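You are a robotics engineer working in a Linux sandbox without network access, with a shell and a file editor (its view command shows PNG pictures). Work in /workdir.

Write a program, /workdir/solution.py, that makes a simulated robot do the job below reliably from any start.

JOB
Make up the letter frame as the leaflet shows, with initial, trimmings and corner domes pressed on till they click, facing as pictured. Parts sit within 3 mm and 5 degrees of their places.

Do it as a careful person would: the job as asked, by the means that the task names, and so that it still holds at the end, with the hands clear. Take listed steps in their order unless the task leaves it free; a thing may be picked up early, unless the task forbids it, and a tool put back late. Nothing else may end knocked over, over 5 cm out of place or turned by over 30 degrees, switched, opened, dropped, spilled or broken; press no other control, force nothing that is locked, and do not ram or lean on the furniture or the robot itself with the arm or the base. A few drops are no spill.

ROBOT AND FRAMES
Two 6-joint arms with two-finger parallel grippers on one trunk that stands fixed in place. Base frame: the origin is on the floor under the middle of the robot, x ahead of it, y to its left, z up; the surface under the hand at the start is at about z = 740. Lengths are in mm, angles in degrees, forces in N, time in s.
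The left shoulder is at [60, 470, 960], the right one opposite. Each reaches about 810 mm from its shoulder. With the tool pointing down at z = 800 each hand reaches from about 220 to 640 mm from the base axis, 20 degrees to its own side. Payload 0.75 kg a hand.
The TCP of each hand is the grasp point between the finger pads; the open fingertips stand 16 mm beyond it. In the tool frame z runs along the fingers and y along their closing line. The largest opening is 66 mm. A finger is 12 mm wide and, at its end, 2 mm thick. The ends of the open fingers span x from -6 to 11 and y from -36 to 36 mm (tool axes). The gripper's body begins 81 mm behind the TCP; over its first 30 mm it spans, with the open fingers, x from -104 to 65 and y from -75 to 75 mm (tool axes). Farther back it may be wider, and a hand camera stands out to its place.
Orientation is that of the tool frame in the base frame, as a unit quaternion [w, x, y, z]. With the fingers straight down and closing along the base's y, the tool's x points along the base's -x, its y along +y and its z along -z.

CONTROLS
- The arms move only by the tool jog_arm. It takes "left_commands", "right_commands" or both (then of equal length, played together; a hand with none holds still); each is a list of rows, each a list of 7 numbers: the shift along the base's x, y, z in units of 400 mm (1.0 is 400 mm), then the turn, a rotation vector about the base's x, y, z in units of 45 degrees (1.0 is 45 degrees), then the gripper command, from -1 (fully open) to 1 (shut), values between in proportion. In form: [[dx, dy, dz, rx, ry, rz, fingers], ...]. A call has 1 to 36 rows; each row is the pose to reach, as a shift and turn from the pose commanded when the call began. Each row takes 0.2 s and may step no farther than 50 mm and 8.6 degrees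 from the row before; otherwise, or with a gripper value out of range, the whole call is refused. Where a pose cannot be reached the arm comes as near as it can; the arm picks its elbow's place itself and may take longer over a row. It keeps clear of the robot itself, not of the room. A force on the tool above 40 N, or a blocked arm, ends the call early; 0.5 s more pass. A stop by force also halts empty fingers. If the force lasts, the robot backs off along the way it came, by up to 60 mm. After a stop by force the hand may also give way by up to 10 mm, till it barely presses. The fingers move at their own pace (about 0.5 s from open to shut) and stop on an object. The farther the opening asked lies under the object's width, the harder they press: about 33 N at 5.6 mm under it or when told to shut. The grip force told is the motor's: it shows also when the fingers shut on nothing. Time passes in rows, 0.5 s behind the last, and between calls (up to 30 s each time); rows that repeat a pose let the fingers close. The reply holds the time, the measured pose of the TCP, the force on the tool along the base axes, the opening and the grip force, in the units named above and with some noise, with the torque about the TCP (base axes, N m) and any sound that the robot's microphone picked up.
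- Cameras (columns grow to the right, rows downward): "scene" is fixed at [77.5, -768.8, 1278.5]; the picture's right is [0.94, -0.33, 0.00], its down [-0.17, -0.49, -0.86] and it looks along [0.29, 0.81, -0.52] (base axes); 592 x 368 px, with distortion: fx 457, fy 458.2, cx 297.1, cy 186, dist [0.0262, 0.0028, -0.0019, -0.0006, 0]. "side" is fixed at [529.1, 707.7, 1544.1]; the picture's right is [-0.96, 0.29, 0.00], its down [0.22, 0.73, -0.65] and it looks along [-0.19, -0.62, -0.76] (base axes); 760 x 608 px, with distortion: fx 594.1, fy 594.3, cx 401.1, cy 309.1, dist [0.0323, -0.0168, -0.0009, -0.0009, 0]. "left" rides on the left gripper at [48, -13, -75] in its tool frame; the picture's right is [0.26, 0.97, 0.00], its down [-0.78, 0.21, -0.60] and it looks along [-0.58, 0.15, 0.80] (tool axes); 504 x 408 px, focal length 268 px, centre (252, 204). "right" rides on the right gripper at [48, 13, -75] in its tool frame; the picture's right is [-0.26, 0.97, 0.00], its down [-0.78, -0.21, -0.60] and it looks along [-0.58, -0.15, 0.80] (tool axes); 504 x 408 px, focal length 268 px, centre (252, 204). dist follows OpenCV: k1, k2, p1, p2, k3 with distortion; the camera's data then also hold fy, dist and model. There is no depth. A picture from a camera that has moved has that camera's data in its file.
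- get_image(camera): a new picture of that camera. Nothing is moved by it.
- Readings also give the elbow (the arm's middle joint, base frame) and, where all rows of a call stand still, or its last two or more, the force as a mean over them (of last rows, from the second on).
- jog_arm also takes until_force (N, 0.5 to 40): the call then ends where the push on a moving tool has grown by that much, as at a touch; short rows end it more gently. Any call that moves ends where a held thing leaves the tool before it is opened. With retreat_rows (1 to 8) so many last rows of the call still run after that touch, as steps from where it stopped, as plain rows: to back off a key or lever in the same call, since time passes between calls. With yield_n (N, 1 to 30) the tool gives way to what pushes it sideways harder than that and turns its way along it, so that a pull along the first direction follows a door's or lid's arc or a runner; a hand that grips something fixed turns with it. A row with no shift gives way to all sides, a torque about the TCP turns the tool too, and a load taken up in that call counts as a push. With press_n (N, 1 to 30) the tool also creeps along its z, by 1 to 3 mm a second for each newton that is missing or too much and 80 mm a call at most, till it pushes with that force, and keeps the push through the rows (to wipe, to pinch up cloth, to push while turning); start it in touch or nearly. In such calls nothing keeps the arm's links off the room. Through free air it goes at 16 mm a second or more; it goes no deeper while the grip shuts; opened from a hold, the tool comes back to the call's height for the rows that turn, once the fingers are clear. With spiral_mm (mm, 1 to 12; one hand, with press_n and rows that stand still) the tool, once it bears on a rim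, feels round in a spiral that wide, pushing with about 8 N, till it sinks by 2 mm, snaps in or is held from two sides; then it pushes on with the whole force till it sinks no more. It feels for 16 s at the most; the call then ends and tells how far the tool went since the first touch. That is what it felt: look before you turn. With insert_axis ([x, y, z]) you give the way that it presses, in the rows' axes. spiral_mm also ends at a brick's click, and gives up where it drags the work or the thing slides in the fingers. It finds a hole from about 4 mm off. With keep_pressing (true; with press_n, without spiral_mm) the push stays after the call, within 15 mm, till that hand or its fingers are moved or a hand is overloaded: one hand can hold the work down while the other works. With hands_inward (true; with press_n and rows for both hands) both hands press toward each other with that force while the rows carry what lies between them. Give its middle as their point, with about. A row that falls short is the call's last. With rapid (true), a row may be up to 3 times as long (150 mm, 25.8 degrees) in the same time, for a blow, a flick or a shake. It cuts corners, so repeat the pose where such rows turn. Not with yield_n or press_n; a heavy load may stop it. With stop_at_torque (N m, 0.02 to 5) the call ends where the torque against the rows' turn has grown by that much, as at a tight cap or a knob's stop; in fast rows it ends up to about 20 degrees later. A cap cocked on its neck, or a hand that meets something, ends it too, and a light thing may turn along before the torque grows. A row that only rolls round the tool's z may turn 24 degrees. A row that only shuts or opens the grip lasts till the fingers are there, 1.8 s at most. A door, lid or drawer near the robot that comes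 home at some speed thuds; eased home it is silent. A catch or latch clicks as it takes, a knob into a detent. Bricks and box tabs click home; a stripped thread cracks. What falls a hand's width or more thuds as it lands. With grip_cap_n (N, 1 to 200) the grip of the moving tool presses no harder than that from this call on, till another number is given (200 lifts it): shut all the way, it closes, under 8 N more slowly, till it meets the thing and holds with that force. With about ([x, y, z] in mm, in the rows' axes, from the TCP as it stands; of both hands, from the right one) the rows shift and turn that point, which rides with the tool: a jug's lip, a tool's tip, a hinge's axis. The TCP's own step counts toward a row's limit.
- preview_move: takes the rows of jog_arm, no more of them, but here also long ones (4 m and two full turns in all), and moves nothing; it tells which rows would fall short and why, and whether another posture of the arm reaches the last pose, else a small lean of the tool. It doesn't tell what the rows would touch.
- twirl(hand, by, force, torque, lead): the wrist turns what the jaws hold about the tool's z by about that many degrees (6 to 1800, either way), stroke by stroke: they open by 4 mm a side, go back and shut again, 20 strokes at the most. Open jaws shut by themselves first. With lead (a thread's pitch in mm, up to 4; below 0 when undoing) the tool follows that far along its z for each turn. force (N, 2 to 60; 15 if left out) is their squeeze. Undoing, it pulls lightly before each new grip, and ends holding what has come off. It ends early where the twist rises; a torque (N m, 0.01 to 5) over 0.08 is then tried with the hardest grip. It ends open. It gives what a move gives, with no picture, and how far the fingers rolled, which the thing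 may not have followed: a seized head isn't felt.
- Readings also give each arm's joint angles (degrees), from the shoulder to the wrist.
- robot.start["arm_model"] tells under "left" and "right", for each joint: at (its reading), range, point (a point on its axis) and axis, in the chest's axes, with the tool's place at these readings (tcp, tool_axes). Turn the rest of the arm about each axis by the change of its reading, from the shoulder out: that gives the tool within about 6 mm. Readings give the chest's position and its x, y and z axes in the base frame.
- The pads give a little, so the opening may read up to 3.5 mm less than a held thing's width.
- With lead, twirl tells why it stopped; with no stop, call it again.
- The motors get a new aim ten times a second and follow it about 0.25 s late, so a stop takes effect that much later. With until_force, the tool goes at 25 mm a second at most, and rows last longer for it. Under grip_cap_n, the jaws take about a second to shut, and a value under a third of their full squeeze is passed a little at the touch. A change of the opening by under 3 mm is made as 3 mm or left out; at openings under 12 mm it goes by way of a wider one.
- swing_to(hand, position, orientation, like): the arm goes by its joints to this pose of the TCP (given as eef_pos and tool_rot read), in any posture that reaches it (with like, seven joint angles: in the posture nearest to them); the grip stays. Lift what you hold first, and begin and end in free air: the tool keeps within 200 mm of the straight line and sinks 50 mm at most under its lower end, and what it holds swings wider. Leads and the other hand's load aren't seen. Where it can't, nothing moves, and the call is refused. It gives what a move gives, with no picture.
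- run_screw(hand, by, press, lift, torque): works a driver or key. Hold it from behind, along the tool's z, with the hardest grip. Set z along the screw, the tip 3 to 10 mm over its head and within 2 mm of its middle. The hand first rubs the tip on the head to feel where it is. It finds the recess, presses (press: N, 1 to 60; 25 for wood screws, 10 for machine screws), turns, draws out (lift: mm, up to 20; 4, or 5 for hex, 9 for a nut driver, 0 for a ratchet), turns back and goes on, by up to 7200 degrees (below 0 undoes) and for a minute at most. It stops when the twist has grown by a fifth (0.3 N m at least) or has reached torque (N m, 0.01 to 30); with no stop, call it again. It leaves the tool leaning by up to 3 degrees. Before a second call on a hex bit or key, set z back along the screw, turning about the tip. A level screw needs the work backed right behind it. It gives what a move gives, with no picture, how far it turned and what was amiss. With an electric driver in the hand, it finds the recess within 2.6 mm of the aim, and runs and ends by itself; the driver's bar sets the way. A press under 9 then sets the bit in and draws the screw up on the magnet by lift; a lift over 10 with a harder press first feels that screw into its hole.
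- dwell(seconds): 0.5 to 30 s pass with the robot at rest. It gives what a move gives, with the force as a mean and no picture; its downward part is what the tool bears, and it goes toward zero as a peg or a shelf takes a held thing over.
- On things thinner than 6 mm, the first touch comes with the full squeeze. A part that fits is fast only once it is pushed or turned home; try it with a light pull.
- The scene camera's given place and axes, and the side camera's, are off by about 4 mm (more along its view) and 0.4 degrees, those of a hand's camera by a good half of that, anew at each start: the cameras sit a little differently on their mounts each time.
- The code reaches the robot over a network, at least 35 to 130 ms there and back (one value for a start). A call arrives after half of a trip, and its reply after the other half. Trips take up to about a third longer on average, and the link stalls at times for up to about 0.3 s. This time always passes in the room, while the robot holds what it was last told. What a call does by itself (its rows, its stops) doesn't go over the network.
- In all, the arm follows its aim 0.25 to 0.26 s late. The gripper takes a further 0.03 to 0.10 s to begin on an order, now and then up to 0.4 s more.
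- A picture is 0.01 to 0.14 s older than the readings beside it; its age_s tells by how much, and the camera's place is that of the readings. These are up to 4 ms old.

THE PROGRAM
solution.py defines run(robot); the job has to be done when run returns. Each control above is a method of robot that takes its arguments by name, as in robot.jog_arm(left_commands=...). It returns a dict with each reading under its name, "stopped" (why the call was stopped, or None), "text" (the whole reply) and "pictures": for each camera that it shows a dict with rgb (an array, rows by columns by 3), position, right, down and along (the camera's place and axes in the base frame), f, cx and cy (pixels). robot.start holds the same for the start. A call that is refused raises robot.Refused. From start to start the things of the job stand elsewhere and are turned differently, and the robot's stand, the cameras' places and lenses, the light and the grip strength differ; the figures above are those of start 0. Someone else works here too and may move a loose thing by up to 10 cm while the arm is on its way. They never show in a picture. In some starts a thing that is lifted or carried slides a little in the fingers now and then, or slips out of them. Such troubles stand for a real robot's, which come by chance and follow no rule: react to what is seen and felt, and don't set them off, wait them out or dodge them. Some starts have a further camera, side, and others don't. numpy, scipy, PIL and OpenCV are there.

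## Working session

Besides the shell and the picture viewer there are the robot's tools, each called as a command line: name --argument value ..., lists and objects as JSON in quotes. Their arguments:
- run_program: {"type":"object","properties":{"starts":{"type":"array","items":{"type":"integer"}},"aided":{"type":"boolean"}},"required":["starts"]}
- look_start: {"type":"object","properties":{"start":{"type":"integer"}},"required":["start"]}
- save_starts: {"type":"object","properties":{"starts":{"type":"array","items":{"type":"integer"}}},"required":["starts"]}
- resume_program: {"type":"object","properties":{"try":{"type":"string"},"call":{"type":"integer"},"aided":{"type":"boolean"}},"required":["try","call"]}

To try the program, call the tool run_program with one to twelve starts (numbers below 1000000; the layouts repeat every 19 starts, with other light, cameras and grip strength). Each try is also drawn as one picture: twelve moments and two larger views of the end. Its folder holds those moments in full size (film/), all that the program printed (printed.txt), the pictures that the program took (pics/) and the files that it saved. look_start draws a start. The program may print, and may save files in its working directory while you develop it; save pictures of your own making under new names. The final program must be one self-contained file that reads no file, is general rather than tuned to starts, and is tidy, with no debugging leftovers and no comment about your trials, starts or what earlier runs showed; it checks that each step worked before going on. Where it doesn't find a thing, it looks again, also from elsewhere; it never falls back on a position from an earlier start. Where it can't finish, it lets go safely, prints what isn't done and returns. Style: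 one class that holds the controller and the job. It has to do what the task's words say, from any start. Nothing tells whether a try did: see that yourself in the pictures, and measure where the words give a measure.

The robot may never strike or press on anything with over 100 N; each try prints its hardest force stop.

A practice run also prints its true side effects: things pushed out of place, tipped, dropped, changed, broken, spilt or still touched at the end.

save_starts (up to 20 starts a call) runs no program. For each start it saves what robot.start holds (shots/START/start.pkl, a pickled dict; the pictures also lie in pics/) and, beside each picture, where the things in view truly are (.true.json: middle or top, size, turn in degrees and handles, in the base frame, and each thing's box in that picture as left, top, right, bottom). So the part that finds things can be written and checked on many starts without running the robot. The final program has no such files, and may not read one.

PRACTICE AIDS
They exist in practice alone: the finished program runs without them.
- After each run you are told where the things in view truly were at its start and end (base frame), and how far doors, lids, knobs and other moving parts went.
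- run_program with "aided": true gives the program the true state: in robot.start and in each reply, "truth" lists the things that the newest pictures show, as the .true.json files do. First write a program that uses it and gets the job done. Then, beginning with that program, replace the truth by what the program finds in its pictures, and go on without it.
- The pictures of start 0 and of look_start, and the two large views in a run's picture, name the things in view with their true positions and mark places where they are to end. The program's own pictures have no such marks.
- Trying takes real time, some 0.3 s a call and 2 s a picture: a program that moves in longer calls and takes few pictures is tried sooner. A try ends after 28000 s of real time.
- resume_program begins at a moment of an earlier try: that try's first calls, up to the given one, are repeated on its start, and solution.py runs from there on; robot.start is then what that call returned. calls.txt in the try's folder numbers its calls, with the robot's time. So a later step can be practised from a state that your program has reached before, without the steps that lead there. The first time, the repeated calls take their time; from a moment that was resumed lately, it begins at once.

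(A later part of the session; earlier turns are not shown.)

```bash
cd /workdir; cp -r src src_v11; cat src/e_job.py
```

```text
    # ------------------------------------------------------------ finding the parts

    def look_at(self, points, distance, headings=range(0, 360, 15), unlike=()):
        """A picture of some points, from as steeply above and with as little strain as can be.

        Given earlier views, it is taken by the same hand from another side than those.
        """
        heading, tilt, farther = np.array(list(product(headings, range(-15, 50, 10), (0, .4, .9)))).T
        middle, choices = points.mean(0), []
        for hand in HANDS:
            centre = moved(CAMERA_MOUNT[hand], np.outer(distance * (1 + farther), [0, -.366, .93]))
            poses = shift(*middle) @ turn(2, heading) @ turn(1, 180 - tilt) @ shift(*-centre.T)
            lowest = moved(poses, hand_points(hand, FULL_OPENING))
            poses = shift(z=np.maximum((self.floor_for_travel(lowest) - lowest[..., 2]).max(1), 0)) @ poses
            cameras = Record(**{**vars(self.open_view[hand]), 'pose': poses @ CAMERA_MOUNT[hand]})
            shown = sample(cv2.erode(cameras.clear, np.ones((21, 21))), project(cameras, points)).mean(1)
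            world = moved(poses, hand_points(hand, FULL_OPENING))
            beyond = np.maximum(self.past_leaflet(world), 170 - world[..., 0]).max(1)
            costs = (strain(backward(hand, poses)) + 15 * (1 - shown) + ((tilt + 10) / 25) ** 2 + 30 * farther
                     + np.maximum(beyond, 0) / 3 + (hand != self.active) * (1 + 6 * len(unlike)))
            for other in unlike:
                rays = [(pose[..., :3, 3] - middle) / distance for pose in (cameras.pose, other.pose)]
                costs += 10 * np.exp(-(norm(rays[0] - rays[1], axis=1) / .6) ** 2)
            choices.append((costs.min(), hand, poses[costs.argmin()]))
        _, hand, pose = min(choices, key=lambda choice: choice[0])
        self.travel(hand, pose, FULL_OPENING)
        return self.look(hand)

    def close_view(self, kind, pose, unlike=()):
        return self.look_at(moved(pose, kind.corners), 130 + .6 * kind.size, unlike=unlike)

    def level_at(self, x, y):
        """Height of the fitted card or mouldings, the board, the tray's floor or the table at a spot."""
        fitted = [(part.kind.corners, part.pose) for part in self.parts if part.done and not part.kind.clicks]
        for corners, pose in fitted + [(BOARD.solids[0], self.board), (TRAY.corners, self.tray)]:
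            *half, top = corners.max(0)
            if (abs(spot_of(inverse(pose), (x, y, 0))[:2]) < half).all():
                return pose[2, 3] + top
        return TABLE_TOP

    def lying(self, kind, x, y, yaw):
        """The pose of a part that lies level at a spot; the card may lie on its riser."""
        raised = kind.shape is CARD and self.riser is not None and norm(self.riser[:2, 3] - [x, y]) < 20
        return flat(x, y, RISER_TOP if raised else self.level_at(x, y), yaw)

    def table_chart(self, views, corner, cells, pitch, aside=0):
        chart = mosaic(views, corner, cells, pitch, aside)
        paint(chart.free, corner, pitch, TABLE, self.board, 1)
        return chart

    def plausible(self, chart, kind):
        """Weights for where a kind may lie: left of the next kit, small parts mostly in the tray,
        and less so where it was sought in vain."""
        x, y = np.moveaxis(chart.grid, -1, 0)
        weights = np.float32(y > self.right_limit) * chart.free
        if kind.size < 60:
            weights *= .6 * (x < self.board[0, 3] + 120)
            for shape, pose, scale, weight in ((TRAY_RIM, self.tray, 1.05, .15), (TRAY.shape, self.tray, .93, 1),
                                               (RISER, self.riser, 1, .15)):
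                if pose is not None:
                    paint(weights, chart.corner, chart.pitch, shape, pose @ np.diag([scale, scale, 1, 1]), weight)
        for doubted, spot in self.doubts:
            if doubted is kind:
                weights[norm(chart.grid - spot, axis=-1) < 15] *= .7
        return weights

    def survey(self, sought=None):
        """Looks the whole table over, each time from other places; tells whether all loose parts show."""
        variant, views = self.surveys % 3, []
        self.surveys += 1
        for u, v in ((-340, -165), (-340, 20), (-115, -165), (-115, 0), (115, 0), (115, -165), (330, -165), (330, 20)):
            spot = spot_of(self.board, (u, v - 15 * variant, 0))
            headings = np.arange(-20, 21, 10) - np.sign(spot[1]) * 25 * variant
            views.append(self.look_at(moved(shift(*spot), circle(20, 0)), 320 - 30 * variant, headings=headings))
        steep, chart = (self.table_chart(views, MAP_CORNER, tuple(MAP_SIZE // 2), 2., aside)
                        for aside in (0, 120 * (variant > 0)))    # a slanting view has other glare
        _, x, y, yaw = best_match(steep, TRAY)
        self.tray = flat(x, y, TRAY_FLOOR, yaw)
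        self.right_limit = moved(self.tray, TRAY_RIM.solids[0])[:, 1].min() - 10
        return self.share_out(chart, sought)

    def share_out(self, chart, sought):
        """Gives each loose part its best patch, the sought kind and then the clearest first."""
        queue, complete = [], True
        for part in self.parts:
            if part.done:
                strike_out(chart, part)
            else:
                queue.append((np.inf, part))
        while queue:
            _, part = queue.pop(0)
            score, x, y, yaw = best_match(chart, part.kind, self.plausible(chart, part.kind))
            evidence = score * np.sqrt(part.kind.size) * (1.5 if part.kind is sought else 1)
            if queue and evidence < queue[0][0]:
                queue = [(min(bound, evidence) if other.kind is part.kind else bound, other) for bound, other in queue]
                queue = sorted([(evidence, part)] + queue, key=lambda entry: -entry[0])
            elif score > .13:
                part.pose = self.lying(part.kind, x, y, yaw)
                strike_out(chart, part)
            else:
                complete = False
        return complete

    def find_near(self, view, part):
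        """The best level pose of a part in a view of where it was thought to lie, and its score."""
        kind, expected = part.kind, part.pose[:2, 3]
        reach = 110 + kind.size / 2
        chart = self.table_chart([view], expected - reach, (int(reach / .75),) * 2, 1.5)
        near = norm(chart.grid - expected, axis=-1) < 20
        for other in self.parts:
            if other is not part and other.pose is not None:
                strike_out(chart, other)
        if kind.size > 150:
            paint(chart.free, chart.corner, chart.pitch, kind.shape, part.pose, 1)
        match, x, y, yaw = best_match(chart, kind, np.where(near, 1, .7 * self.plausible(chart, kind)))
        if match < .1:
            (x, y), yaw = expected, yaw_of(part.pose)
        pose, score = measure(view, kind, self.lying(kind, x, y, yaw))
        self.trace('inspect', kind.name, match, score, pose[:3, 3], yaw_of(pose), pose[:2, 3] - expected)
        return pose, score

    def inspect(self, part):
        """Looks closely at a loose part, from several sides if it may lie askew; tells whether it was measured."""
        kind, part.askew = part.kind, False
        for _ in range(3):
            expected, views = part.pose, [self.close_view(kind, part.pose)]
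            part.pose, score = self.find_near(views[0], part)
            if norm((part.pose - expected)[:2, 3]) < 20:
                break
        if score > .58 and not part.suspect:
            return True
        for _ in range(2):
            views.append(self.close_view(kind, part.pose, views))
        pose, agreement = measure_askew(views, kind, part.pose)
        level = flat(*pose[:3, 3], yaw_of(pose))
        if kind.shape is CARD and self.riser is None and abs(pose[2, 3] - RISER_TOP) < 3:
            self.riser = shift(z=RISER_TOP - pose[2, 3]) @ level
            part.pose, score = self.riser, 0
        lowest = moved(pose, kind.corners)[:, 2].min() - part.pose[2, 3]
        self.trace('askew', agreement, pose[:3, 3], slope_of(pose), lowest)
        standing, upright = best_fit(views, kind.shape, NEARBY @ part.pose, [3, 3, 1.5, 1, 1, 6])
        self.trace('upright', upright)
        doubted = any(other is kind and norm(spot - part.pose[:2, 3]) < 20 for other, spot in self.doubts)
        clearer = agreement > np.clip(.43 if doubted else .5, upright + .04, upright + .25)
        if clearer and (slope_of(pose) > min(12, 500 / kind.size) or lowest > 3):
            part.pose, part.askew = pose, True
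            return True
        part.pose, score = max([(part.pose, score)] + [self.find_near(view, part) for view in views[1:]],
                               key=lambda fit: fit[1])
        if kind.letter and score < .3 and upright > .65:    # a bead that shows no letter lies face down
            part.pose, part.askew = standing @ shift(z=BEAD_TOP) @ turn(0, 180), True
            return True
        if score < .5:
            self.doubts.append((kind, part.pose[:2, 3]))
        return score >= .5

    # ------------------------------------------------------------ choosing grips

    def fittings(self):
        """The pegs and pins of the board, and the parts that are in their places, in board axes."""
        pegs = [peg_shape(u, v, 11 if z > 5 else 7) for u, v, z in PEGS]
        pins = [peg_shape(u, v, 19, 2.5) for u, v in PINS]
        placed = [part for part in self.parts if part.done]
        return joined(pegs + pins + [part.kind.shape for part in placed],
                      [np.eye(4)] * len(pegs + pins) + [inverse(self.board) @ part.pose for part in placed])

    def relief(self, part):
        """Height charts of all but one part, widened a little and widened by a safe margin."""
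        x, y = np.mgrid[:MAP_SIZE[0], :MAP_SIZE[1]] + MAP_CORNER[:, None, None]
        leaflet = max(self.board[0, 3] + 122, moved(part.pose, part.kind.corners)[:, 0].max() + 25)
        chart = np.float32(TABLE_TOP + np.maximum.reduce([(x - leaflet) / .47, 92 * (x < 171),
                                                          85 * (y < self.right_limit - 10), 0 * x]))
        things = [(TRAY_RIM, self.tray), (TRAY.shape, self.tray), (HOLDERS, self.board), (BOARD, self.board),
                  (RISER, self.riser), (self.fittings(), self.board)]
        things += [(other.kind.shape, other.pose) for other in self.parts if other is not part and not other.done]
        for shape, pose in things:
            if pose is not None:
                paint(chart, MAP_CORNER, 1, shape, pose)
        return [cv2.dilate(chart, cv2.getStructuringElement(cv2.MORPH_ELLIPSE, (size, size))) for size in (3, 11)]

    def grips_for(self, part):
        """Tool poses in a part's axes, with their widths and what each costs in itself."""
        kind, foot = part.kind, footing(part)
        if foot is not None:
            return face_grips(kind, foot)
        lifts = np.arange(0, min(5, kind.crowns[0][2]), 2) if part.askew else [0]
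        u, v, widest, width, toll, rough, heading, tilt, roll, lift = np.array(
            [(*spot, width, toll, number >= len(kind.grips), *angles)
             for number, (spot, width, headings, tilts, toll) in enumerate(kind.grips + kind.rough_grips)
             for angles in product(headings, range(-175, 180, 10) if part.askew else tilts, kind.rolls, lifts)]).T
        usual = np.clip(tilt, -25, 65)
        clearance = max(kind.clearance, self.level_at(*part.pose[:2, 3]) - part.pose[2, 3] + .7)
        height = np.maximum(clearance, widest - 9) + lift + tip_drop(usual) - width / 2 * np.sin(np.radians(abs(roll)))
        ahead = np.maximum(widest - height, 0) * np.tan(np.radians(usual))
        from_below = abs(tilt) > 110
        height[from_below], ahead[from_below] = kind.crowns[0][2] - 8 - lift[from_below], 0
        poses = flat(u, v, height, heading) @ shift(ahead) @ turn(0, roll) @ pointing(0, tilt)
        costs = toll + (np.hypot(u, v) / 45) ** 2 + abs(roll) * .8 + lift
        if part.askew:
            costs += ((part.pose @ poses)[:, 2, 1] / .2) ** 2
        else:
            costs += (tilt / np.where(tilt > 0, 30, 20)) ** 2
        for bad in part.bad_grips:
            costs += 4 * np.exp(-(norm(rotation_between(poses, bad), axis=1) / 12) ** 2)
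        return Record(poses=poses, widths=width, costs=costs, rough=rough)

    def grip_costs(self, hand, grips, pose, relief, margin):
        """What each grip costs at a pose of the part, by the arm's strain and by what is in the way."""
        tools = pose @ grips.poses
        costs = np.maximum(strain(backward(hand, tools)), strain(backward(hand, shift(z=35) @ tools)))
        near_limit = (costs > 3) & (costs < 130)
        if near_limit.any():
            costs[near_limit] = np.maximum(*[strain(self.joints_for(hand, shift(z=z) @ tools[near_limit]))
                                             for z in (0, 35)])
        for width in set(grips.widths[costs < 100]):
            chosen = (costs < 100) & (grips.widths == width)
            points = hand_points(hand, min(width + margin, FULL_OPENING))
            world = moved(tools[chosen], points)
            heights = world[..., 2] - 5 * (points[:, 2] < -30)
            hard, soft = ((sample(chart, world[..., 1::-1] - MAP_CORNER[::-1]) - heights).max(1) for chart in relief)
            costs[chosen] += 100 * (hard > 1.5) + np.clip(soft - 1.5, 0, 2)
            near_stand = (world[..., 0].min(1) < 215) & (hard <= 1.5)
            if near_stand.any():
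                drop = world[near_stand, :, 2].min(1) - self.level_at(*pose[:2, 3]) + 2
                gap = stand_gap(hand, self.joints_for(hand, shift(z=-drop) @ tools[chosen][near_stand]))
                costs[np.flatnonzero(chosen)[near_stand]] += np.maximum(16 - gap, 0) * 1.5 + 60 * (gap < 4)
        return costs

    def costs_at(self, grips, pose, relief, margin):
        return np.array([self.grip_costs(hand, grips, pose, relief, margin) for hand in HANDS])

    def best_move(self, grips, costs):
        """The cheapest hand and grip, given what they cost at the ends of a move."""
        side, number = np.unravel_index((costs + grips.costs).argmin(), costs.shape)
        return Record(cost=costs[side, number] + grips.costs[number], hand=HANDS[side], grip=grips.poses[number],
                      width=grips.widths[number], rest=None)

    def resting_places(self, part, relief):
        """Poses in which a part may be put down: where it lies, or between the arms."""
        kind = part.kind
        grid = moved(self.board, level_loop(list(product(range(-195, 196, 15), range(-200, 1, 10))), 0))
        grid[:, 2] = TABLE_TOP
        spots = [self.lying(kind, *part.pose[:2, 3], 0)[:3, 3]]
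        footprint = np.vstack([kind.corners * share for share in np.linspace(0, 1.1, 12)])
        footprint = np.unique(np.round(footprint[:, :2] / 4), axis=0) * 4
        yaws = yaw_of(self.board) + np.arange(0, 360, 15 if kind.size > 50 else 30)
        taken = []
< truncated lines 248-390 >
...se) > 3.5
        part.regrips, part.askew = part.regrips + (not part.askew), False
        self.let_go(hand, self.held.width + 10)

    def set_aside(self):
        """Puts the held part down wherever that is easiest."""
        held, relief = self.held, self.relief(self.held.part)
        grips = Record(poses=inverse(held.pose)[None], widths=np.array([held.width]))
        self.put_down(min(self.resting_places(held.part, relief),
                          key=lambda rest: self.grip_costs(held.hand, grips, rest, relief, 10)[0]))
        held.part.suspect = True

    def recover(self):
        """After a stop: frees the hand, and notes where a part that slipped out or clicked has been left."""
        hand, held = self.active, self.held
        self.note(self.robot.dwell(seconds=1))
        if self.still_holding() and not self.clicked:
            self.rise(hand, 20)
            return self.set_aside()
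        if held:
            pose = self.tool(hand) @ held.pose
            held.part.pose = self.lying(held.part.kind, *pose[:2, 3], yaw_of(pose))
            held.part.suspect = True
        self.let_go(hand, self.now[f'{hand}_gripper_width'] + 10)

    # ------------------------------------------------------------ fitting a part

    def feel_goal(self, goal, raised):
        """Sharpens the held part's place by setting it on the peg beside its hole, and by the sight of that peg."""
        hand, kind = self.held.hand, self.held.part.kind
        view = self.look(hand)
        self.check_hold(view)
        rise = self.set_lightly(goal @ raised @ shift(*5 * self.held.pose[1, :3]))
        self.rise(hand, 10 - min(rise, 0), 4)
        felt = shift(z=rise if -4 < rise < 7 else 0) @ goal
        if kind.size > 60:
            self.trace('felt', rise)
            return felt
        peg = PIN_IN_HOLE if kind.shape is DOME else peg_shape(0, 0, kind.peg)
        seen, score = best_fit([view], peg, NEARBY @ felt, [3, 3, .01, .01, .01, .01], None, (3, 2, 1.3, .9, .7))
        self.trace('felt', rise, score, (inverse(pinch_frame(self.tool(hand))) @ (seen - felt))[:2, 3])
        return seen if score > .58 and norm((seen - felt)[:2, 3]) < 4 else felt

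    def tool_for(self, pose):
        """The tool pose that brings the held part to a pose; one that has tipped is levelled if the arm allows."""
        held = self.held
        levelled, as_gripped = pose @ inverse(held.pose), pose @ inverse(held.first_pose)
        as_gripped[:3, 3] += pose[:3, 3] - spot_of(as_gripped, held.pose[:3, 3])
        strains = strain(self.joints_for(held.hand, np.array([levelled, as_gripped])))
        return levelled if strains[0] < strains[1] + 4 else as_gripped

    def set_on_pegs(self, ending):
        """Lowers the held part on to its pegs, feeling round if it misses; tells whether it is on."""
        held, goal = self.held, self.board @ ending.place
        hand, kind = held.hand, held.part.kind
        raised = shift(z=kind.peg) @ ending.lean
        low, high = shift(z=[0, 28]) @ goal @ raised @ inverse(held.pose)
        if strain(self.joints_for(hand, np.array([low, high]))).max() > 125:    # it has turned in the fingers
            return False
        self.travel(hand, high)
        if ending.early or kind.size < 60:
            goal = self.feel_goal(goal, raised)
        over, misses = goal @ raised, []
        top, home = over[2, 3], kind.clicks and kind.size < 60 and not ending.early
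        floor = top - kind.peg + (-1.5 if home else ending.height)
        entered = top - 2 if ending.early else top - 3 if home or ending.toll else floor + 2.5
        forces = [(force, np.inf if force < 12 else entered) for force in (4, *range(8, 24 if home else 12, 3))
                  if force < .8 * kind.squeeze]
        while len(misses) < 9 and self.check_hold(self.look(hand)):
            tool, point = self.tool_for(over), held.pose[:3, 3]
            self.lower_onto(hand, shift(*likeliest_entry(misses), -.5) @ tool, point)
            self.trace('at', (inverse(pinch_frame(tool)) @ np.r_[spot_of(self.tool(hand), point) - over[:3, 3], 0])[:3])
            holes = sorted((spot_of(held.pose, hole) for hole in kind.holes), key=norm)
            height = self.bear_down(hand, point, forces, floor, [] if ending.toll else holes, 0 if misses else 3.5)
            self.trace('set', *pinch_frame(tool)[:2, :2].T @ likeliest_entry(misses), height - goal[2, 3], self.clicked)
            may_topple = home and kind.shape.sheets
            if self.clicked or (height < entered and (not may_topple or self.check_hold(self.look(hand)))):
                return True
            spot = (spot_of(self.tool(hand), point) - over[:3, 3])[:2]
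            misses.append((spot, height < top - (.9 if kind.size < 60 else 2.5)))
            if height < top - 2.5:
                self.check_hold(self.look(hand))
                self.glide(hand, shift(*spot) @ self.tool_for(over), 3)
            self.rise(hand, top + 9 - spot_of(self.tool(hand), point)[2], 4)
        return False

    def press(self, part, crown, force, offset=(0, 0)):
        """Presses on a spot of a part with the shut fingertips, ever harder till it clicks."""
        heading, tilt = np.array(list(product(ALL_ROUND, range(0, 66, 5)))).T
        tips = finger_points(0, 1)
        contact = np.where(tilt[:, None] > 3, tips[0], tips[2])
        grips = Record(poses=turn(2, heading) @ turn(1, 180 - tilt) @ shift(*-contact.T), widths=0 * tilt,
                       costs=(tilt / 25) ** 2)
        costs = self.costs_at(grips, shift(*spot_of(part.pose, crown)), self.relief(part), 0)
        move = self.best_move(grips, costs + [[2 * (hand != self.active)] for hand in HANDS])
        hand, point = move.hand, inverse(move.grip)[:3, 3]
        self.travel(hand, shift(*spot_of(part.pose, crown) + [0, 0, 30]) @ move.grip, 20)
        pose, score = locate(self.look(hand), part.kind, part.pose, 2)
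        spot = spot_of(pose if score > .55 and norm((pose - part.pose)[:2, 3]) < 3.5 else part.pose, crown)
        tool = shift(*spot) @ move.grip
        self.set_fingers(hand, 0, grip_cap_n=200)
        self.lower_onto(hand, shift(*pinch_frame(tool)[:3, :3] @ [*offset, 1]) @ tool, point)
        self.bear_down(hand, point, [(push, np.inf) for push in range(6, force + 1, 5)],
                       self.board[2, 3] + crown[2] - 3)
        self.trace('pressed', hand, move.cost, score, (pose - part.pose)[:2, 3], offset, self.clicked)
        self.rise(hand, 35)
        self.play(hand, [self.aim[hand]] * 3, 30)

    def straighten(self, part, twist):
        """Turns a part on its peg, as far toward a twist as one grip allows."""
        relief, grips = self.relief(part), self.grips_for(part)
        twist = np.clip(twist, -45, 45)
        ends = part.pose @ turn(2, [0, twist])
        swings = np.array([np.ptp(backward(hand, ends[:, None] @ grips.poses), axis=0).max(1) for hand in HANDS])
        move = self.best_move(grips, sum(self.costs_at(grips, end, relief, 8) for end in ends) + 100 * (swings > 90))
        self.trace('straighten', move.hand, move.cost, twist)
        if move.cost < 100:
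            self.travel(move.hand, shift(z=33) @ part.pose @ move.grip, move.width + 8)
            pose, _ = locate(self.look(move.hand), part.kind, part.pose, 2)
            self.lower_onto(move.hand, shift(z=1) @ pose @ move.grip, PINCH)
            self.set_fingers(move.hand, 0, grip_cap_n=part.kind.squeeze)
            self.glide(move.hand, shift(z=1) @ pose @ turn(2, twist) @ move.grip, 2)
            self.trace('twisted', self.now[f'{move.hand}_gripper_width'])
            self.let_go(move.hand, move.width + 6)

    def facing_error(self, part, goal):
        """How far a part on its peg is turned from its place; None if it isn't seen there."""
        kind, views = part.kind, []
        pose, score = locate(self.look(self.active), kind, part.pose, 2)
        while score < .6 or norm((pose - goal)[:2, 3]) > 3.5:
            self.trace('unsure', score, (inverse(goal) @ pose)[:3, 3], wrapped(yaw_of(pose) - yaw_of(goal)))
            if len(views) == 2:
                return None
            views.append(self.close_view(kind, goal, views))
            pose, score = measure(views[-1], kind, part.pose)
        self.trace('placed', score, (inverse(goal) @ pose)[:3, 3], wrapped(yaw_of(pose) - yaw_of(goal)))
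        return wrapped(yaw_of(pose) - yaw_of(goal)) if kind.period else 0

    def secure(self, part, goal):
        """Presses a part on its peg till it has clicked, and turns it as pictured; tells whether it is so."""
        kind, offsets, twists = part.kind, 2 * PRESS_OFFSETS, 0
        while True:
            error = self.facing_error(part, goal)
            if error is None:
                return self.clicked
            part.pose = goal @ flat(0, 0, 0 if self.clicked else 1.5, error)
            if kind.size < 60 and abs(error) > 3 + twists / 2 and twists < 4 + abs(error) // 45:
                self.straighten(part, -error)
                twists += 1
            elif offsets and not self.clicked:
                self.press(part, kind.crowns[0], 36, offsets.pop(0))
            else:
                break
        if abs(error) > 5 or not self.clicked:
            raise RuntimeError(f'the {kind.name} is on its peg but would not ' + ('turn' if self.clicked else 'click'))
        return True

    def anchored(self, view):
        """The view with its camera moved so that the board and its fittings show just where they are."""
        shape = self.fittings()
        shape.marks.append(BOARD.solids[0][4:])
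        seen, _ = fit_outline([view], shape, self.board, [1.5, 1.5, 1.5, .3, .3, .5], None, (3, 2, 1.3, .9, .7))
        return Record(**{**vars(view), 'pose': self.board @ inverse(seen) @ view.pose})

    def bed_in(self, part, goal):
        """Sees that the card or a moulding lies flat on its pegs, tapping it down if not; tells whether it does."""
        kind = part.kind
        crowns = np.array(kind.crowns, float)
        span = crowns[0] - crowns[1]
        for taps in range(4):
            views = [self.close_view(kind, goal)]
            views.append(self.close_view(kind, goal, views))
            starts = [goal @ screw(np.r_[0, 0, lift, np.cross(span, [0, 0, 1]) / norm(span) * slope])
                      for lift, slope in ((0, 0), (kind.peg, 0), (kind.peg / 2, 5), (kind.peg / 2, -5))]
            part.pose, score = max((best_fit(pair, kind.shape, starts, [2, 2, 3, 3, 3, 2])
                                    for pair in (views, list(map(self.anchored, views)))), key=lambda fit: fit[1])
            gaps = moved(inverse(goal) @ part.pose, crowns) - crowns
            self.trace('bedded', score, gaps, slope_of(part.pose))
            if score < .5 or abs(gaps[:, :2]).max() > 4:
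                break
            if gaps[:, 2].max() < 4:
                return True
            if taps < 3:
                self.press(part, crowns[gaps[:, 2].argmax()], 11)
        return False

    def advance(self, part, place):
        """Brings a part one move nearer to its place; gives its pose there once it sits right."""
        kind = part.kind
        if not self.inspect(part):
            self.survey(kind)
            return None
        goal = self.board @ place
        gap, twist = norm((part.pose - goal)[:2, 3]), wrapped(yaw_of(part.pose) - yaw_of(goal))
        if kind.clicks and not part.askew and gap < 3.5:
            return goal if self.secure(part, goal) else None
        if not kind.clicks and not part.askew and gap < 7 and abs(wrapped(twist, kind.period)) < 7:
            seen, goal = part.pose, goal @ turn(2, 180 * (abs(twist) > 90))
            if self.bed_in(part, goal):
                return goal
            part.pose = seen
        move = self.plan(part, place)
        self.trace('plan', move.hand, move.cost, 'tilt', 180 - slope_of(move.grip), 'rest', (move.rest[:3, 3], yaw_of(move.rest))
                   if move.rest is not None else ('lean', slope_of(move.ending.lean), move.ending.early))
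        if move.cost > 100:
            print(f'No grip found for the {kind.name}; looking again.')
            part.suspect = True
        elif not self.pick_up(part, move):
            part.suspect = True
            part.bad_grips.append(move.grip)
            if len(part.bad_grips) % 2 == 0:
                self.survey(kind)
        elif move.rest is not None:
            self.put_down(move.rest)
        elif self.set_on_pegs(move.ending):
            goal = self.board @ move.ending.place
            part.pose, part.suspect = goal, True
            self.let_go(move.hand, self.held.width + 6)
            if self.secure(part, goal) if kind.clicks else self.bed_in(part, goal):
                return goal
        else:
            part.bad_grips.append(move.grip)
            self.set_aside()
        return None

    def fit_part(self, name, place):
        """Does one step of the leaflet, trying again where something goes wrong."""
        self.clicked = stopped = False
        for _ in range(self.TRIES):
            try:
                if stopped:
                    self.recover()
                    stopped = False
                loose = [part for part in self.parts if part.kind.name == name and not part.done]
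                if all(part.pose is None for part in loose):
                    self.survey(KINDS[name])
                    continue
                part = min((part for part in loose if part.pose is not None),
                           key=lambda part: norm((part.pose - self.board @ place)[:2, 3]))
                goal = self.advance(part, place)
                if goal is not None:
                    part.pose, part.done = goal, True
                    return
            except (InterruptedError, self.robot.Refused) as stop:
                print(stop)
                self.trace('STOP', stop)
                stopped = True
        raise RuntimeError(f'the {name} would not go on')

    def trace(self, *values):
        pass

    def withdraw(self):
        """Puts down what is still held and takes the hand clear."""
        for _ in range(3):
            try:
                if self.held:
                    self.recover()
                if self.active:
                    self.park(self.active)
                return
            except (InterruptedError, self.robot.Refused) as stop:
                print(stop)

    def do_job(self):
        try:
            self.prepare()
            while not self.survey() and self.surveys < 3:
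                print('Not all parts were seen; looking again.')
            for name, *place in STEPS:
                self.fit_part(name, flat(*place))
        except (RuntimeError, ValueError, InterruptedError, self.robot.Refused) as trouble:
            print('Stopped:', trouble)
        self.withdraw()
        missing = [part.kind.name for part in self.parts if not part.done]
        print('Not done: ' + ', '.join(missing) if missing else 'The frame is made up.')
```

```bash
cd /workdir; sed -n 246,392p src/e_job.py; cat src/dev.py src/e19.py; cat t145.py
```

```text
        yaws = yaw_of(self.board) + np.arange(0, 360, 15 if kind.size > 50 else 30)
        taken = []
        for spot in spots + sorted(grid, key=lambda spot: np.hypot(spot[0] - 60, abs(spot[1]) + 470)):
            if len(taken) < 6 and all(norm(spot - other) > 28 for other in taken):
                poses = flat(*spot, yaws)
                under = sample(relief[1], moved(poses, level_loop(footprint, 0))[..., 1::-1] - MAP_CORNER[::-1])
                free = under.max(1) < spot[2] + .5
                if spot[2] == RISER_TOP:
                    free &= abs(wrapped(yaws - yaw_of(self.riser), 180)) < 25
                if free.any():
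                    taken.append(spot)
                    yield from (pose @ way for pose, way in product(poses[free], ways_to_rest(part)))

    def endings(self, kind, place, early):
        """Ways on to the pegs: upright or leaning, and guided all the way or let go early."""
        for yaw, lean in product(range(0, 360, kind.period or 30), kind.leans):
            if early or lean == 0 or (abs(lean) <= 12 and not kind.clicks):
                leaning = kind.hinge @ turn(0, lean) @ inverse(kind.hinge)
                yield Record(place=place @ turn(2, yaw), early=early,
                             lean=turn(2, -yaw - kind.veer * lean) @ leaning @ turn(2, yaw),
                             toll=(lean / 5) ** 2 + 3 * (lean != 0) + 8 * early,
                             height=kind.peg - 4 if early else 1.5 + abs(lean) / 5)

    def plan(self, part, place):
        """The next move: to the part's place if one grip serves for both ends, or else to a resting place."""
        relief, grips = self.relief(part), self.grips_for(part)
        taking, endings = self.costs_at(grips, part.pose, relief, 14), []
        for early in (False, True):
            if not any((ending.costs + grips.costs).min() < 12 for ending in endings):
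                for ending in self.endings(part.kind, place, early):
                    pose = self.board @ ending.place @ shift(z=ending.height) @ ending.lean
                    ending.costs = self.costs_at(grips, pose, relief, 6) + ending.toll + 40 * grips.rough
                    endings.append(ending)
        setting = np.min([ending.costs for ending in endings], 0)
        ending = min(endings, key=lambda ending: (taking + ending.costs + grips.costs).min())
        best = self.best_move(grips, taking + ending.costs + 1000 * part.askew)
        best.ending, toll = ending, 4 + 4 * part.regrips
        rests = [(rest, self.costs_at(grips, rest, relief, 14) + slope_of(rest) / 8)
                 for rest in self.resting_places(part, relief) if best.cost > toll + 1]
        if part.askew and rests:
            setting = np.min([there for rest, there in rests if slope_of(rest) < 60], 0)
        for rest, there in rests:
            move = self.best_move(grips, taking + there)
            move.rest = rest
            if not part.askew or slope_of(rest) > 60:
                move.cost += toll + self.best_move(grips, there + setting).cost
            best = min(best, move, key=lambda move: move.cost)
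        return best

    # ------------------------------------------------------------ handling

    def pick_up(self, part, move):
        """Finds a part from just above it, feels its support and grips it; tells whether it is held."""
        hand, kind, opening = move.hand, part.kind, min(move.width + 14, FULL_OPENING)
        self.travel(hand, shift(z=33) @ part.pose @ move.grip, opening)
        view = self.look(hand)
        if part.askew:
            pose, score = best_fit([view], kind.shape, NEARBY @ part.pose, [3, 3, .01, .01, .01, .01],
                                   shift(*part.pose[:3, 3]))
            self.trace('above', hand, score, (pose - part.pose)[:2, 3])
            pose = pose if score > .45 else part.pose
            self.lower_onto(hand, pose @ move.grip, PINCH)
            return self.grip(part, move, pose)
        pose, score = locate(view, kind, part.pose, 3)
        self.trace('above', hand, score, (pose - part.pose)[:2, 3], wrapped(yaw_of(pose) - yaw_of(part.pose)))
        if score < .35 or norm((pose - part.pose)[:2, 3]) > 8:
            return False
        rise = self.feel_level(hand, pose @ move.grip, self.level_at(*pose[:2, 3]), opening)
        self.trace('rise', rise)
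        if abs(rise) > 5.5:
            self.rise(hand, 35)
            return False
        return self.grip(part, move, locate(view, kind, shift(z=rise) @ pose, 2)[0])

    def grip(self, part, move, pose):
        """Shuts the fingers on a part, follows how that moves it, and lifts it; tells whether it is held."""
        hand, kind, opening = move.hand, part.kind, self.opening[move.hand]
        self.glide(hand, pose @ move.grip, 4)
        self.settle(hand, PINCH, spot_of(pose @ move.grip, PINCH), .6)
        view = self.look(hand)
        if kind.size < 60 and not part.askew:
            seen, score = locate(view, kind, pose, 1)
            self.trace('between', score, (seen - pose)[:2, 3], rotation_between(pose, seen)[2])
            if score > .5 and (norm((seen - pose)[:2, 3]) > 1.5 or norm(rotation_between(pose, seen)) > 1.5):
                pose = seen
        edges, between = traced(view, self.look(hand), kind.shape, pose), inverse(self.tool(hand)) @ pose
        self.set_fingers(hand, 0, grip_cap_n=kind.squeeze)
        view = self.look(hand)
        tool, width = self.tool(hand), self.now[f'{hand}_gripper_width']
        centred = tool @ shift(y=-(between @ move.grip)[1, 3]) @ between
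        gripped, score = follow(view, edges, centred, [1.05, .7, .7, .01, .01, kind.swivel], pinch_frame(tool))
        self.trace('shut', width, score, (inverse(pinch_frame(tool)) @ (gripped - centred))[:3, 3], wrapped(yaw_of(gripped) - yaw_of(pose)))
        if not (width > .6 * move.width if part.askew else abs(width - move.width) < 3 and score > .36):
            self.let_go(hand, opening)
            return False
        in_tool = inverse(tool) @ (gripped if score > .36 else centred)
        self.held = Record(hand=hand, part=part, pose=in_tool, first_pose=in_tool, width=width,
                           edges=traced(view, self.look(hand), kind.shape, tool @ in_tool))
        self.rise(hand, 12 + 10 * part.askew, 4)
        return True

    def feel_level(self, hand, tool, level, opening):
        """Touches the support with the open fingertips; gives how much higher it is than was thought."""
        tips = np.vstack([finger_points(opening, side)[:6] for side in (1, -1)])
        lowest = moved(tool, tips)[:, 2]
        tip = tips[lowest < lowest.min() + .3].mean(0)
        self.lower_onto(hand, shift(z=level - lowest.min()) @ tool, tip)
        return self.bear_down(hand, tip, [(4, np.inf)], level - 7) + TOUCH_GIVE - level

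    def set_lightly(self, pose):
        """Lowers the held part till it bears; gives how much higher than this pose that is."""
        hand, point = self.held.hand, self.held.pose[:3, 3]
        self.lower_onto(hand, self.tool_for(shift(z=1) @ pose), point)
        return self.bear_down(hand, point, [(3.5, np.inf)], pose[2, 3] - 6) + TOUCH_GIVE - pose[2, 3]

    def check_hold(self, view):
        """Follows the held part's sliding in the fingers; tells whether its pose is still well known."""
        held, kind, tool = self.held, self.held.part.kind, self.tool(self.held.hand)
        frame, first = pinch_frame(tool), tool @ held.first_pose
        pose, score = follow(view, held.edges, first, [.3, .05, 1.5, .1, 3, kind.swivel], frame)
        _, tipped, turned = frame[:3, :3].T @ rotation_between(first, pose)
        self.trace('hover', score, (inverse(frame) @ (pose - first))[[0, 2], 3], tipped, turned, self.now[f'{held.hand}_gripper_width'])
        if not self.still_holding():
            raise InterruptedError(f'the {kind.name} slipped out of the fingers')
        if score > .3:
            held.pose = inverse(tool) @ pose
        return score > .3 and abs(tipped) < 10 and abs(turned) < 3 and norm((pose - first)[:3, 3]) < 4

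    def still_holding(self):
        return self.held is not None and self.now[f'{self.held.hand}_gripper_width'] > .5 * self.held.width

    def let_go(self, hand, opening):
        self.held = None
        self.play(hand, [self.aim[hand]] * 4, opening)
        if abs(self.tool(hand)[2, 1]) > .3:    # one finger lies under the part
            self.glide(hand, self.tool(hand) @ shift(z=-25), 3)
        self.rise(hand, 35, 7)

    def put_down(self, pose):
        hand, part = self.held.hand, self.held.part
        self.travel(hand, shift(z=30) @ pose @ inverse(self.held.pose))
        sure = self.check_hold(self.look(hand))
        rise = self.set_lightly(pose)
        self.trace('down', rise)
        part.pose, part.suspect = pose, part.askew or not sure or abs(rise) > 3.5
        part.regrips, part.askew = part.regrips + (not part.askew), False
        self.let_go(hand, self.held.width + 10)


# ---- development wrapper
import pickle, time, traceback
np.set_printoptions(precision=2,suppress=True,linewidth=220)
class Tap:
    def __init__(s,robot): s.r=robot; s.start=robot.start; s.Refused=robot.Refused; s.n=0; s.last=None
    def __getattr__(s,k):
        def f(**kw):
            s.n+=1; r=getattr(s.r,k)(**kw); s.last=r
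            if k!='get_image':
                for ln in r['text'].split('\n'):
                    if not ln.startswith(('left','right','chest','time_s','stops so')): OUT.append(f'   >> {s.n} {ln[:200]}')
            return r
        return f
OUT=[]
def fmt(v):
    if isinstance(v,(float,np.floating)): return f'{v:.2f}'
    if isinstance(v,(tuple,list)): return '('+' '.join(map(fmt,v))+')'
    if isinstance(v,np.ndarray): return '['+' '.join(f'{x:.1f}' for x in v.ravel())+']'
    return str(v)
class Dev(FrameMaker):
    TRIES=10
    def __init__(s,robot): s.log=[]; s.moves=[]; s.tag=''; s.truth=None; s.pushes=None; super().__init__(Tap(robot))
    def trace(s,*v): OUT.append(f'{s.robot.n} '+' '.join(map(fmt,v)))
    def look(s,hand):
        import sys
        v=super().look(hand); r=s.robot.last; s.truth=r.get('truth'); v.n=s.robot.n; f=sys._getframe(1); tag=f.f_code.co_name
        while f.f_code.co_name in ('look_at','close_view','<listcomp>'): f=f.f_back; tag=f.f_code.co_name
        s.log.append(dict(n=s.robot.n,tag=tag,name=s.tag,hand=hand,q=s.readings(hand),now={k:v for k,v in s.now.items() if k.startswith(hand)},err=s.errors[hand].copy(),board=s.board.copy(),w=s.now[hand+'_gripper_width'],truth=s.truth,green=s.green[hand],focal=v.focal,
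                          held=s.held and (s.held.part.kind.name,s.held.pose.copy()),parts=[(p.kind.name,None if p.pose is None else p.pose.copy(),p.done) for p in s.parts],tray=s.tray,riser=s.riser))
        return v
    inject=None; fails=0; allowed=2
    def play(s,hand,path,opening=None,**k):
        import sys
        if s.inject is not None and s.held and sys._getframe(2).f_code.co_name=='set_on_pegs' and sys._getframe(1).f_code.co_name=='travel':
            rng,s.inject=s.inject,None; P=(inverse(s.board)@s.tool(hand,path)@s.held.pose)[:,:2,3]; over=np.nonzero((abs(P)<[130,105]).all(1))[0]
            i=int(rng.choice(over if len(over) else len(path))); i=max(min(i,len(path)-3)-2,0)
            super().play(hand,path[:i+1]); super().play(hand,path[i:i+4],s.held.width+14); super().play(hand,[s.aim[hand]]*2); super().play(hand,[s.aim[hand]]*5,0)
            raise InterruptedError('injected drop')
        try: super().play(hand,path,opening,**k)
        finally:
            f=sys._getframe(1); names=[]
            while f and len(names)<4: names.append(f.f_code.co_name); f=f.f_back
            s.moves.append((s.robot.n,names,hand,np.array(path[-1]),s.aim[hand].copy(),s.readings(hand),list(s.now[hand+'_ft_force']),s.now['time_s'],bool(s.held),s.tag))
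            if s.pushes is not None: s.pushes.append((*(spot_of(s.tool(hand),s.pp)-s.p0),s.now[hand+'_ft_force'][2]))
    def bear_down(s,hand,point,forces,floor,*more):
        s.pp=point; s.p0=spot_of(s.tool(hand),point); s.pushes=[]
        try: return super().bear_down(hand,point,forces,floor,*more)
        finally: s.trace('   push',' '.join(f'{p[2]:.1f}/{p[3]:.0f}' for p in s.pushes),'side',np.array(s.pushes[-1][:2])); s.pushes=None
    def tell(s,name):
        key=name.split()[-1]; s.trace('truth',[(np.array(x['centre']),x['yaw'],x['tilt']) for x in s.truth or [] if key in x['name'] and abs(x['centre'][1]-s.board[1,3])<160 and abs(x['centre'][0]-s.board[0,3])<140])
    def inspect(s,part):
        sus=part.suspect; r=super().inspect(part)
        if sus or part.askew or not r: s.tell(part.kind.name)
        return r
    def fit_part(s,name,place):
        s.tag=name; s.trace('=====',name,place[:2,3],'cpu',round(time.process_time()))
        try: super().fit_part(name,place)
        except Exception as e:
            s.trace('FAILED',e); print('FAILED',name,str(e)[:80]); s.fails+=1
            if not isinstance(e,RuntimeError): OUT.append(traceback.format_exc())
            if s.fails>s.allowed: raise
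            if s.held: s.recover()
    def share_out(s,chart,sought):
        r=super().share_out(chart,sought); s.trace('survey',r,[(p.kind.name[:7],None if p.pose is None else np.r_[p.pose[:2,3],yaw_of(p.pose)].round()) for p in s.parts if not p.done]); return r
    def closeups(s):
        s.tag='end'
        for u,v in ((0,-47),(-60,10),(60,0)): s.look_at(moved(s.board,circle(30,10,u,v)),150)
        s.look_at(moved(s.board,circle(100,10)),300); s.withdraw()
    def prepare(s):
        super().prepare()
        for h in HANDS:
            M=[project(Record(pose=camera_pose(h,x.joints,s.errors[h]),**vars(x)),moved(s.board,PEGS)[x.numbers])-x.pixels for x in s.sightings if x.hand==h]
            s.trace(h,len(M),'rms',float(np.sqrt((np.vstack(M)**2).mean())),s.errors[h][:12],s.errors[h][24:])
        s.trace('board',s.board[:3,3],yaw_of(s.board))
    def save(s):
        open('trace.txt','w').write('\n'.join(OUT)+'\n')
        pickle.dump(dict(moves=s.moves,log=s.log,errors=s.errors,board=s.board,sight=s.sightings,start=s.robot.start.get('truth')),open('log.pkl','wb'))
def run(robot):
    b=Dev(robot)
    try: b.do_job(); b.closeups()
    except Exception as e: OUT.append(traceback.format_exc()); print('CRASH',str(e)[:100])
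    finally: b.save(); print('calls',b.robot.n,'pictures',len(b.log),'cpu',round(time.process_time()))
from dv import *
from collections import Counter,defaultdict
N=defaultdict(list); creep=[]; EX=defaultdict(lambda:[[],[],[]])
for d in sorted(glob.glob('runs/051*')):
    D=pickle.load(open(d+'/log.pkl','rb')); M=D['moves']; run=0
    P=lambda m: spot_of(forward(m[2],m[5]),PINCH)
    for i,m in enumerate(M):
        if m[1][:2]==['nudge','settle']:
            run+=1; who=m[1][2]
            p=M[i-1]; dc=m[4]-p[4]; dq=m[5]-p[5]; w=play_of_joints(m[2],m[4])[1]
            for j in range(3):
                if run>1 and dc[j]*(p[4]-M[i-2][4])[j]<0 and abs(dc[j])>2*w[j]: EX[d[14:]+m[2][0]][j].append(((dq[j]-(dc[j]-2*w[j]*np.sign(dc[j])))*np.sign(dc[j])))
        else:
            if run: N[who].append(run)
            run=0
        if m[1][:2]==['set_fingers','grip']:
            p=M[i-1]; mid,w=play_of_joints(p[2],p[4]); creep.append((d[14:],m[0],m[9],*(P(m)-P(p)),((p[5]-p[4]+mid)/w)[1]))
for k,v in N.items(): print(k,len(v),np.bincount(v))
C=np.array([c[3:] for c in creep]); print(len(C))
for lo,hi in ((-9,-.4),(-.4,.4),(.4,9)):
    s=(C[:,3]>lo)&(C[:,3]<hi); print(lo,hi,s.sum(),'dz',np.percentile(C[s,2],[1,10,50,90,99]),'xy',np.percentile(norm(C[s,:2],axis=1),[50,90,99]))
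for k,v in EX.items(): print(k,[(len(x),round(float(np.median(x)),2),round(float(np.std(x)),2)) if x else None for x in v])
```

```bash
cd /workdir; python3 t145.py; cat resume2.py; cat runs/051_start410/trace.txt | awk '$1>=1090 && $1<=1260' | cut -c1-220 | head -70
```

```text
lower_onto 789 [  0 145 138 137 103  88  56  45  25  11  22   4   4   3   4   0   4]
grip 297 [ 0 95 71 56 38 18  6  4  4  3  1  0  0  1]
314
-9 -0.4 91 dz [-1.63 -1.06 -0.23  0.23  0.91] xy [1.   1.59 3.01]
-0.4 0.4 88 dz [-0.81 -0.31  0.41  1.35  2.53] xy [1.28 2.09 2.98]
0.4 9 135 dz [-0.05  0.38  0.88  2.1   3.78] xy [0.85 1.76 3.14]
392r [(120, 0.09, 0.08), (2, -0.19, 0.02), (101, 0.14, 0.35)]
392l [(34, 0.07, 0.07), None, (13, 0.13, 0.48)]
393r [(56, -0.02, 0.09), (4, -0.09, 0.16), (61, -0.07, 0.24)]
393l [(11, 0.06, 0.11), (1, 0.03, 0.0), (7, 0.13, 0.09)]
394l [(77, 0.12, 0.1), (2, -0.02, 0.04), (51, 0.04, 0.3)]
394r [(130, 0.12, 0.1), (15, -0.0, 0.2), (75, 0.02, 0.32)]
395l [(69, 0.09, 0.09), (3, 0.15, 0.07), (49, -0.04, 0.37)]
395r [(63, 0.06, 0.09), (16, 0.12, 0.18), (59, 0.02, 0.3)]
396r [(79, 0.07, 0.08), (8, 0.04, 0.1), (57, -0.05, 0.23)]
396l [(16, 0.02, 0.05), (3, -0.13, 0.06), (24, 0.16, 0.31)]
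397l [(51, 0.04, 0.08), (5, -0.07, 0.07), (91, 0.1, 0.25)]
397r [(14, 0.01, 0.05), (3, 0.0, 0.09), (29, -0.03, 0.17)]
398l [(70, 0.08, 0.08), (18, -0.04, 0.15), (96, 0.21, 0.33)]
398r [(149, 0.13, 0.09), (9, -0.05, 0.17), (86, 0.14, 0.34)]
402l [(41, 0.06, 0.11), (1, -0.14, 0.0), (32, 0.0, 0.21)]
402r [(36, 0.05, 0.08), (3, -0.1, 0.03), (43, 0.02, 0.34)]
403l [(97, 0.1, 0.08), (2, -0.13, 0.01), (55, 0.11, 0.24)]
403r [(45, 0.04, 0.07), (1, -0.01, 0.0), (38, 0.02, 0.26)]
404r [(76, -0.01, 0.08), (10, -0.11, 0.14), (76, -0.01, 0.27)]
404l [(55, 0.14, 0.1), (4, 0.06, 0.27), (28, -0.04, 0.43)]
405r [(59, 0.07, 0.09), (6, -0.07, 0.1), (41, -0.04, 0.3)]
405l [(59, 0.11, 0.09), (6, -0.09, 0.15), (35, -0.02, 0.25)]
410l [(45, 0.05, 0.08), (10, 0.0, 0.15), (39, -0.01, 0.31)]
410r [(192, 0.14, 0.09), (10, -0.08, 0.04), (73, -0.04, 0.25)]
# resume2.py RUN:call:first:last ... : one dev program for several resumes, told apart by the time
import sys,pickle,os
SS={}
for a in sys.argv[1:]:
    if a.endswith('.py'): continue
    r,n,k,k2,*off=a.split(':'); n=int(n); off=int(off[0]) if off else 0
    D=pickle.load(open(f'runs/{r}/log.pkl','rb')); l=[x for x in D['log'] if x['n']>n][0]; l0=[x for x in D['log'] if x['n']<=n][-1]
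    L=lambda a: None if a is None else a.tolist()
    t=[float(x.split()[1]) for x in open(f'runs/{r}/calls.txt') if x.split()[0]==str(n+off)][0]
    SS[t]=dict(errors={h:L(e) for h,e in D['errors'].items()},board=L(D['board']),tray=L(l['tray']),riser=L(l['riser']),parts=[(a,L(b),c) for a,b,c in l['parts']],
       green={x['hand']:L(x['green']) for x in D['log']},active=l0['hand'],k=(int(k),int(k2)))
    print(r,t,[(i,a) for i,(a,b,c) in enumerate(l['parts']) if not c][:3])
code=f'''SS={SS!r}
def run(robot):
    b=Dev(robot); A=lambda a: None if a is None else np.array(a); S=SS[min(SS,key=lambda t:abs(t-robot.start['time_s']))]
    try:
        b.errors={{h:A(e) for h,e in S['errors'].items()}}; b.board,b.tray,b.riser=A(S['board']),A(S['tray']),A(S['riser']); b.green={{h:A(g) for h,g in S['green'].items()}}
        b.right_limit=moved(b.tray,TRAY_RIM.solids[0])[:,1].min()-10; b.surveys=1; b.active=S['active']
        for p,(_,pose,done) in zip(b.parts,S['parts']): p.pose,p.done=A(pose),done
        for h in HANDS:
            b.swing(h,b.readings(h)+play_of_joints(h,b.readings(h))[0]); b.set_fingers(h,66); b.open_view[h]=b.look(h)
        extra(b)
        for name,*place in STEPS[slice(*S['k'])]: b.fit_part(name,flat(*place))
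        b.closeups()
    except Exception as e: OUT.append(traceback.format_exc()); print('CRASH',str(e)[:100])
    finally: b.save(); print('calls',b.robot.n,'pictures',len(b.log),'cpu',round(time.process_time()))
'''
extra=open(sys.argv[-1]).read() if sys.argv[-1].endswith('.py') else 'def extra(b): pass\n'
open('src/e18.py','w').write(extra+code); os.system('./mk.sh e18.py')
1094    push -1.1/4 -1.1/5 -0.5/0 side [0.3 -0.5]
1095 felt 0.78 0.83 [-0.1 0.5]
1097 hover 0.73 [-0.2 0.1] 0.00 -0.09 42.10
1104 at [-0.4 -1.1 0.2]
1109    push -1.2/5 -1.6/7 -6.5/6 -7.6/10 -7.1/1 side [1.0 -0.4]
1109 set 0.00 0.00 -0.37 True
1113 placed 0.60 [0.0 0.6 -0.0] -0.91
1113 ===== leaf sprig [59.0 -50.0] cpu 78
1118 inspect leaf sprig 0.55 0.74 [659.2 -216.3 744.0] -37.39 [1.2 1.7]
1118 plan right 32.70 tilt 40.00 rest ([388.9 -27.0 740.0] -15.43)
1121 above right 0.78 [0.3 0.2] -0.10
1126    push -0.1/5 0.5/1 side [1.3 0.6]
1126 rise 0.10
1142 between 0.72 [0.3 -0.0] 0.47
1147 shut 0.00 0.73 [4.0 1.3 0.6] 2.22
1154 inspect leaf sprig 0.57 0.80 [667.5 -219.6 744.0] -82.09 [8.3 -3.3]
1161 askew 0.75 [667.3 -219.9 743.6] 0.99 -0.49
1161 upright 0.75
1161 inspect leaf sprig 0.52 0.30 [663.0 -232.5 744.0] -0.06 [-4.5 -12.9]
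1161 inspect leaf sprig 0.52 0.82 [667.9 -218.8 744.0] -82.23 [0.3 0.9]
1161 truth ()
1161 plan left 333.71 tilt 10.00 rest ([389.1 3.0 740.0] -105.43)
1165 inspect leaf sprig 0.55 0.78 [667.4 -219.8 744.0] -82.17 [-0.4 -1.0]
1172 askew 0.75 [667.4 -220.0 743.7] 0.76 -0.41
1172 upright 0.75
1172 inspect leaf sprig 0.52 0.77 [667.9 -220.3 744.0] -82.24 [0.5 -0.5]
1172 inspect leaf sprig 0.52 0.82 [667.8 -219.0 744.0] -82.24 [0.3 0.8]
1172 truth ()
1172 plan left 333.71 tilt 10.00 rest ([389.1 3.0 740.0] -105.43)
1176 inspect leaf sprig 0.54 0.78 [667.5 -219.7 744.0] -82.20 [-0.3 -0.8]
1183 askew 0.73 [667.4 -220.1 743.7] 0.85 -0.36
1183 upright 0.73
1183 inspect leaf sprig 0.52 0.76 [667.8 -220.2 744.0] -82.23 [0.3 -0.5]
1183 inspect leaf sprig 0.51 0.80 [667.8 -218.9 744.0] -82.19 [0.4 0.8]
1183 truth ()
1183 plan left 333.71 tilt 10.00 rest ([389.1 3.0 740.0] -105.43)
1187 inspect leaf sprig 0.54 0.78 [667.3 -219.8 744.0] -82.21 [-0.5 -0.9]
1194 askew 0.77 [667.4 -220.0 743.3] 0.85 -0.78
1194 upright 0.77
1194 inspect leaf sprig 0.52 0.76 [667.6 -220.0 744.0] -82.09 [0.3 -0.3]
1194 inspect leaf sprig 0.52 0.81 [667.7 -219.0 744.0] -82.28 [0.4 0.8]
1194 truth ()
1194 plan left 333.71 tilt 10.00 rest ([389.1 3.0 740.0] -105.43)
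1198 inspect leaf sprig 0.54 0.82 [667.6 -219.6 744.0] -82.16 [-0.1 -0.6]
1205 askew 0.77 [667.6 -219.9 743.5] 0.85 -0.62
1205 upright 0.77
1205 inspect leaf sprig 0.51 0.78 [668.0 -220.0 744.0] -82.24 [0.4 -0.4]
1205 inspect leaf sprig 0.51 0.81 [668.0 -219.0 744.0] -82.41 [0.4 0.6]
1205 truth ()
1205 plan left 333.71 tilt 10.00 rest ([389.1 3.0 740.0] -105.43)
1209 inspect leaf sprig 0.55 0.80 [667.1 -219.6 744.0] -82.21 [-0.5 -0.0]
1216 askew 0.73 [667.3 -219.9 743.9] 0.87 -0.19
1216 upright 0.73
1216 inspect leaf sprig 0.53 0.76 [667.9 -220.1 744.0] -82.05 [0.8 -0.4]
1216 inspect leaf sprig 0.52 0.81 [667.9 -218.6 744.0] -82.19 [0.9 1.0]
1216 truth ()
1216 plan left 333.71 tilt 10.00 rest ([389.1 3.0 740.0] -105.43)
1220 inspect leaf sprig 0.54 0.76 [667.4 -219.7 744.0] -82.08 [-0.6 -1.1]
1227 askew 0.74 [667.3 -220.1 743.6] 1.02 -0.55
1227 upright 0.74
1227 inspect leaf sprig 0.52 0.76 [668.0 -220.3 744.0] -82.23 [0.6 -0.6]
1227 inspect leaf sprig 0.51 0.81 [667.7 -219.0 744.0] -82.30 [0.4 0.7]
1227 truth ()
1227 plan left 333.71 tilt 10.00 rest ([389.1 3.0 740.0] -105.43)
1231 inspect leaf sprig 0.54 0.76 [667.3 -219.7 744.0] -82.22 [-0.4 -0.7]
1238 askew 0.76 [667.3 -220.0 743.7] 0.95 -0.39
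1238 upright 0.76
1238 inspect leaf sprig 0.52 0.77 [667.9 -220.1 744.0] -82.08 [0.6 -0.4]
1238 inspect leaf sprig 0.51 0.82 [667.8 -218.8 744.0] -82.23 [0.5 0.9]
1238 truth ()
```

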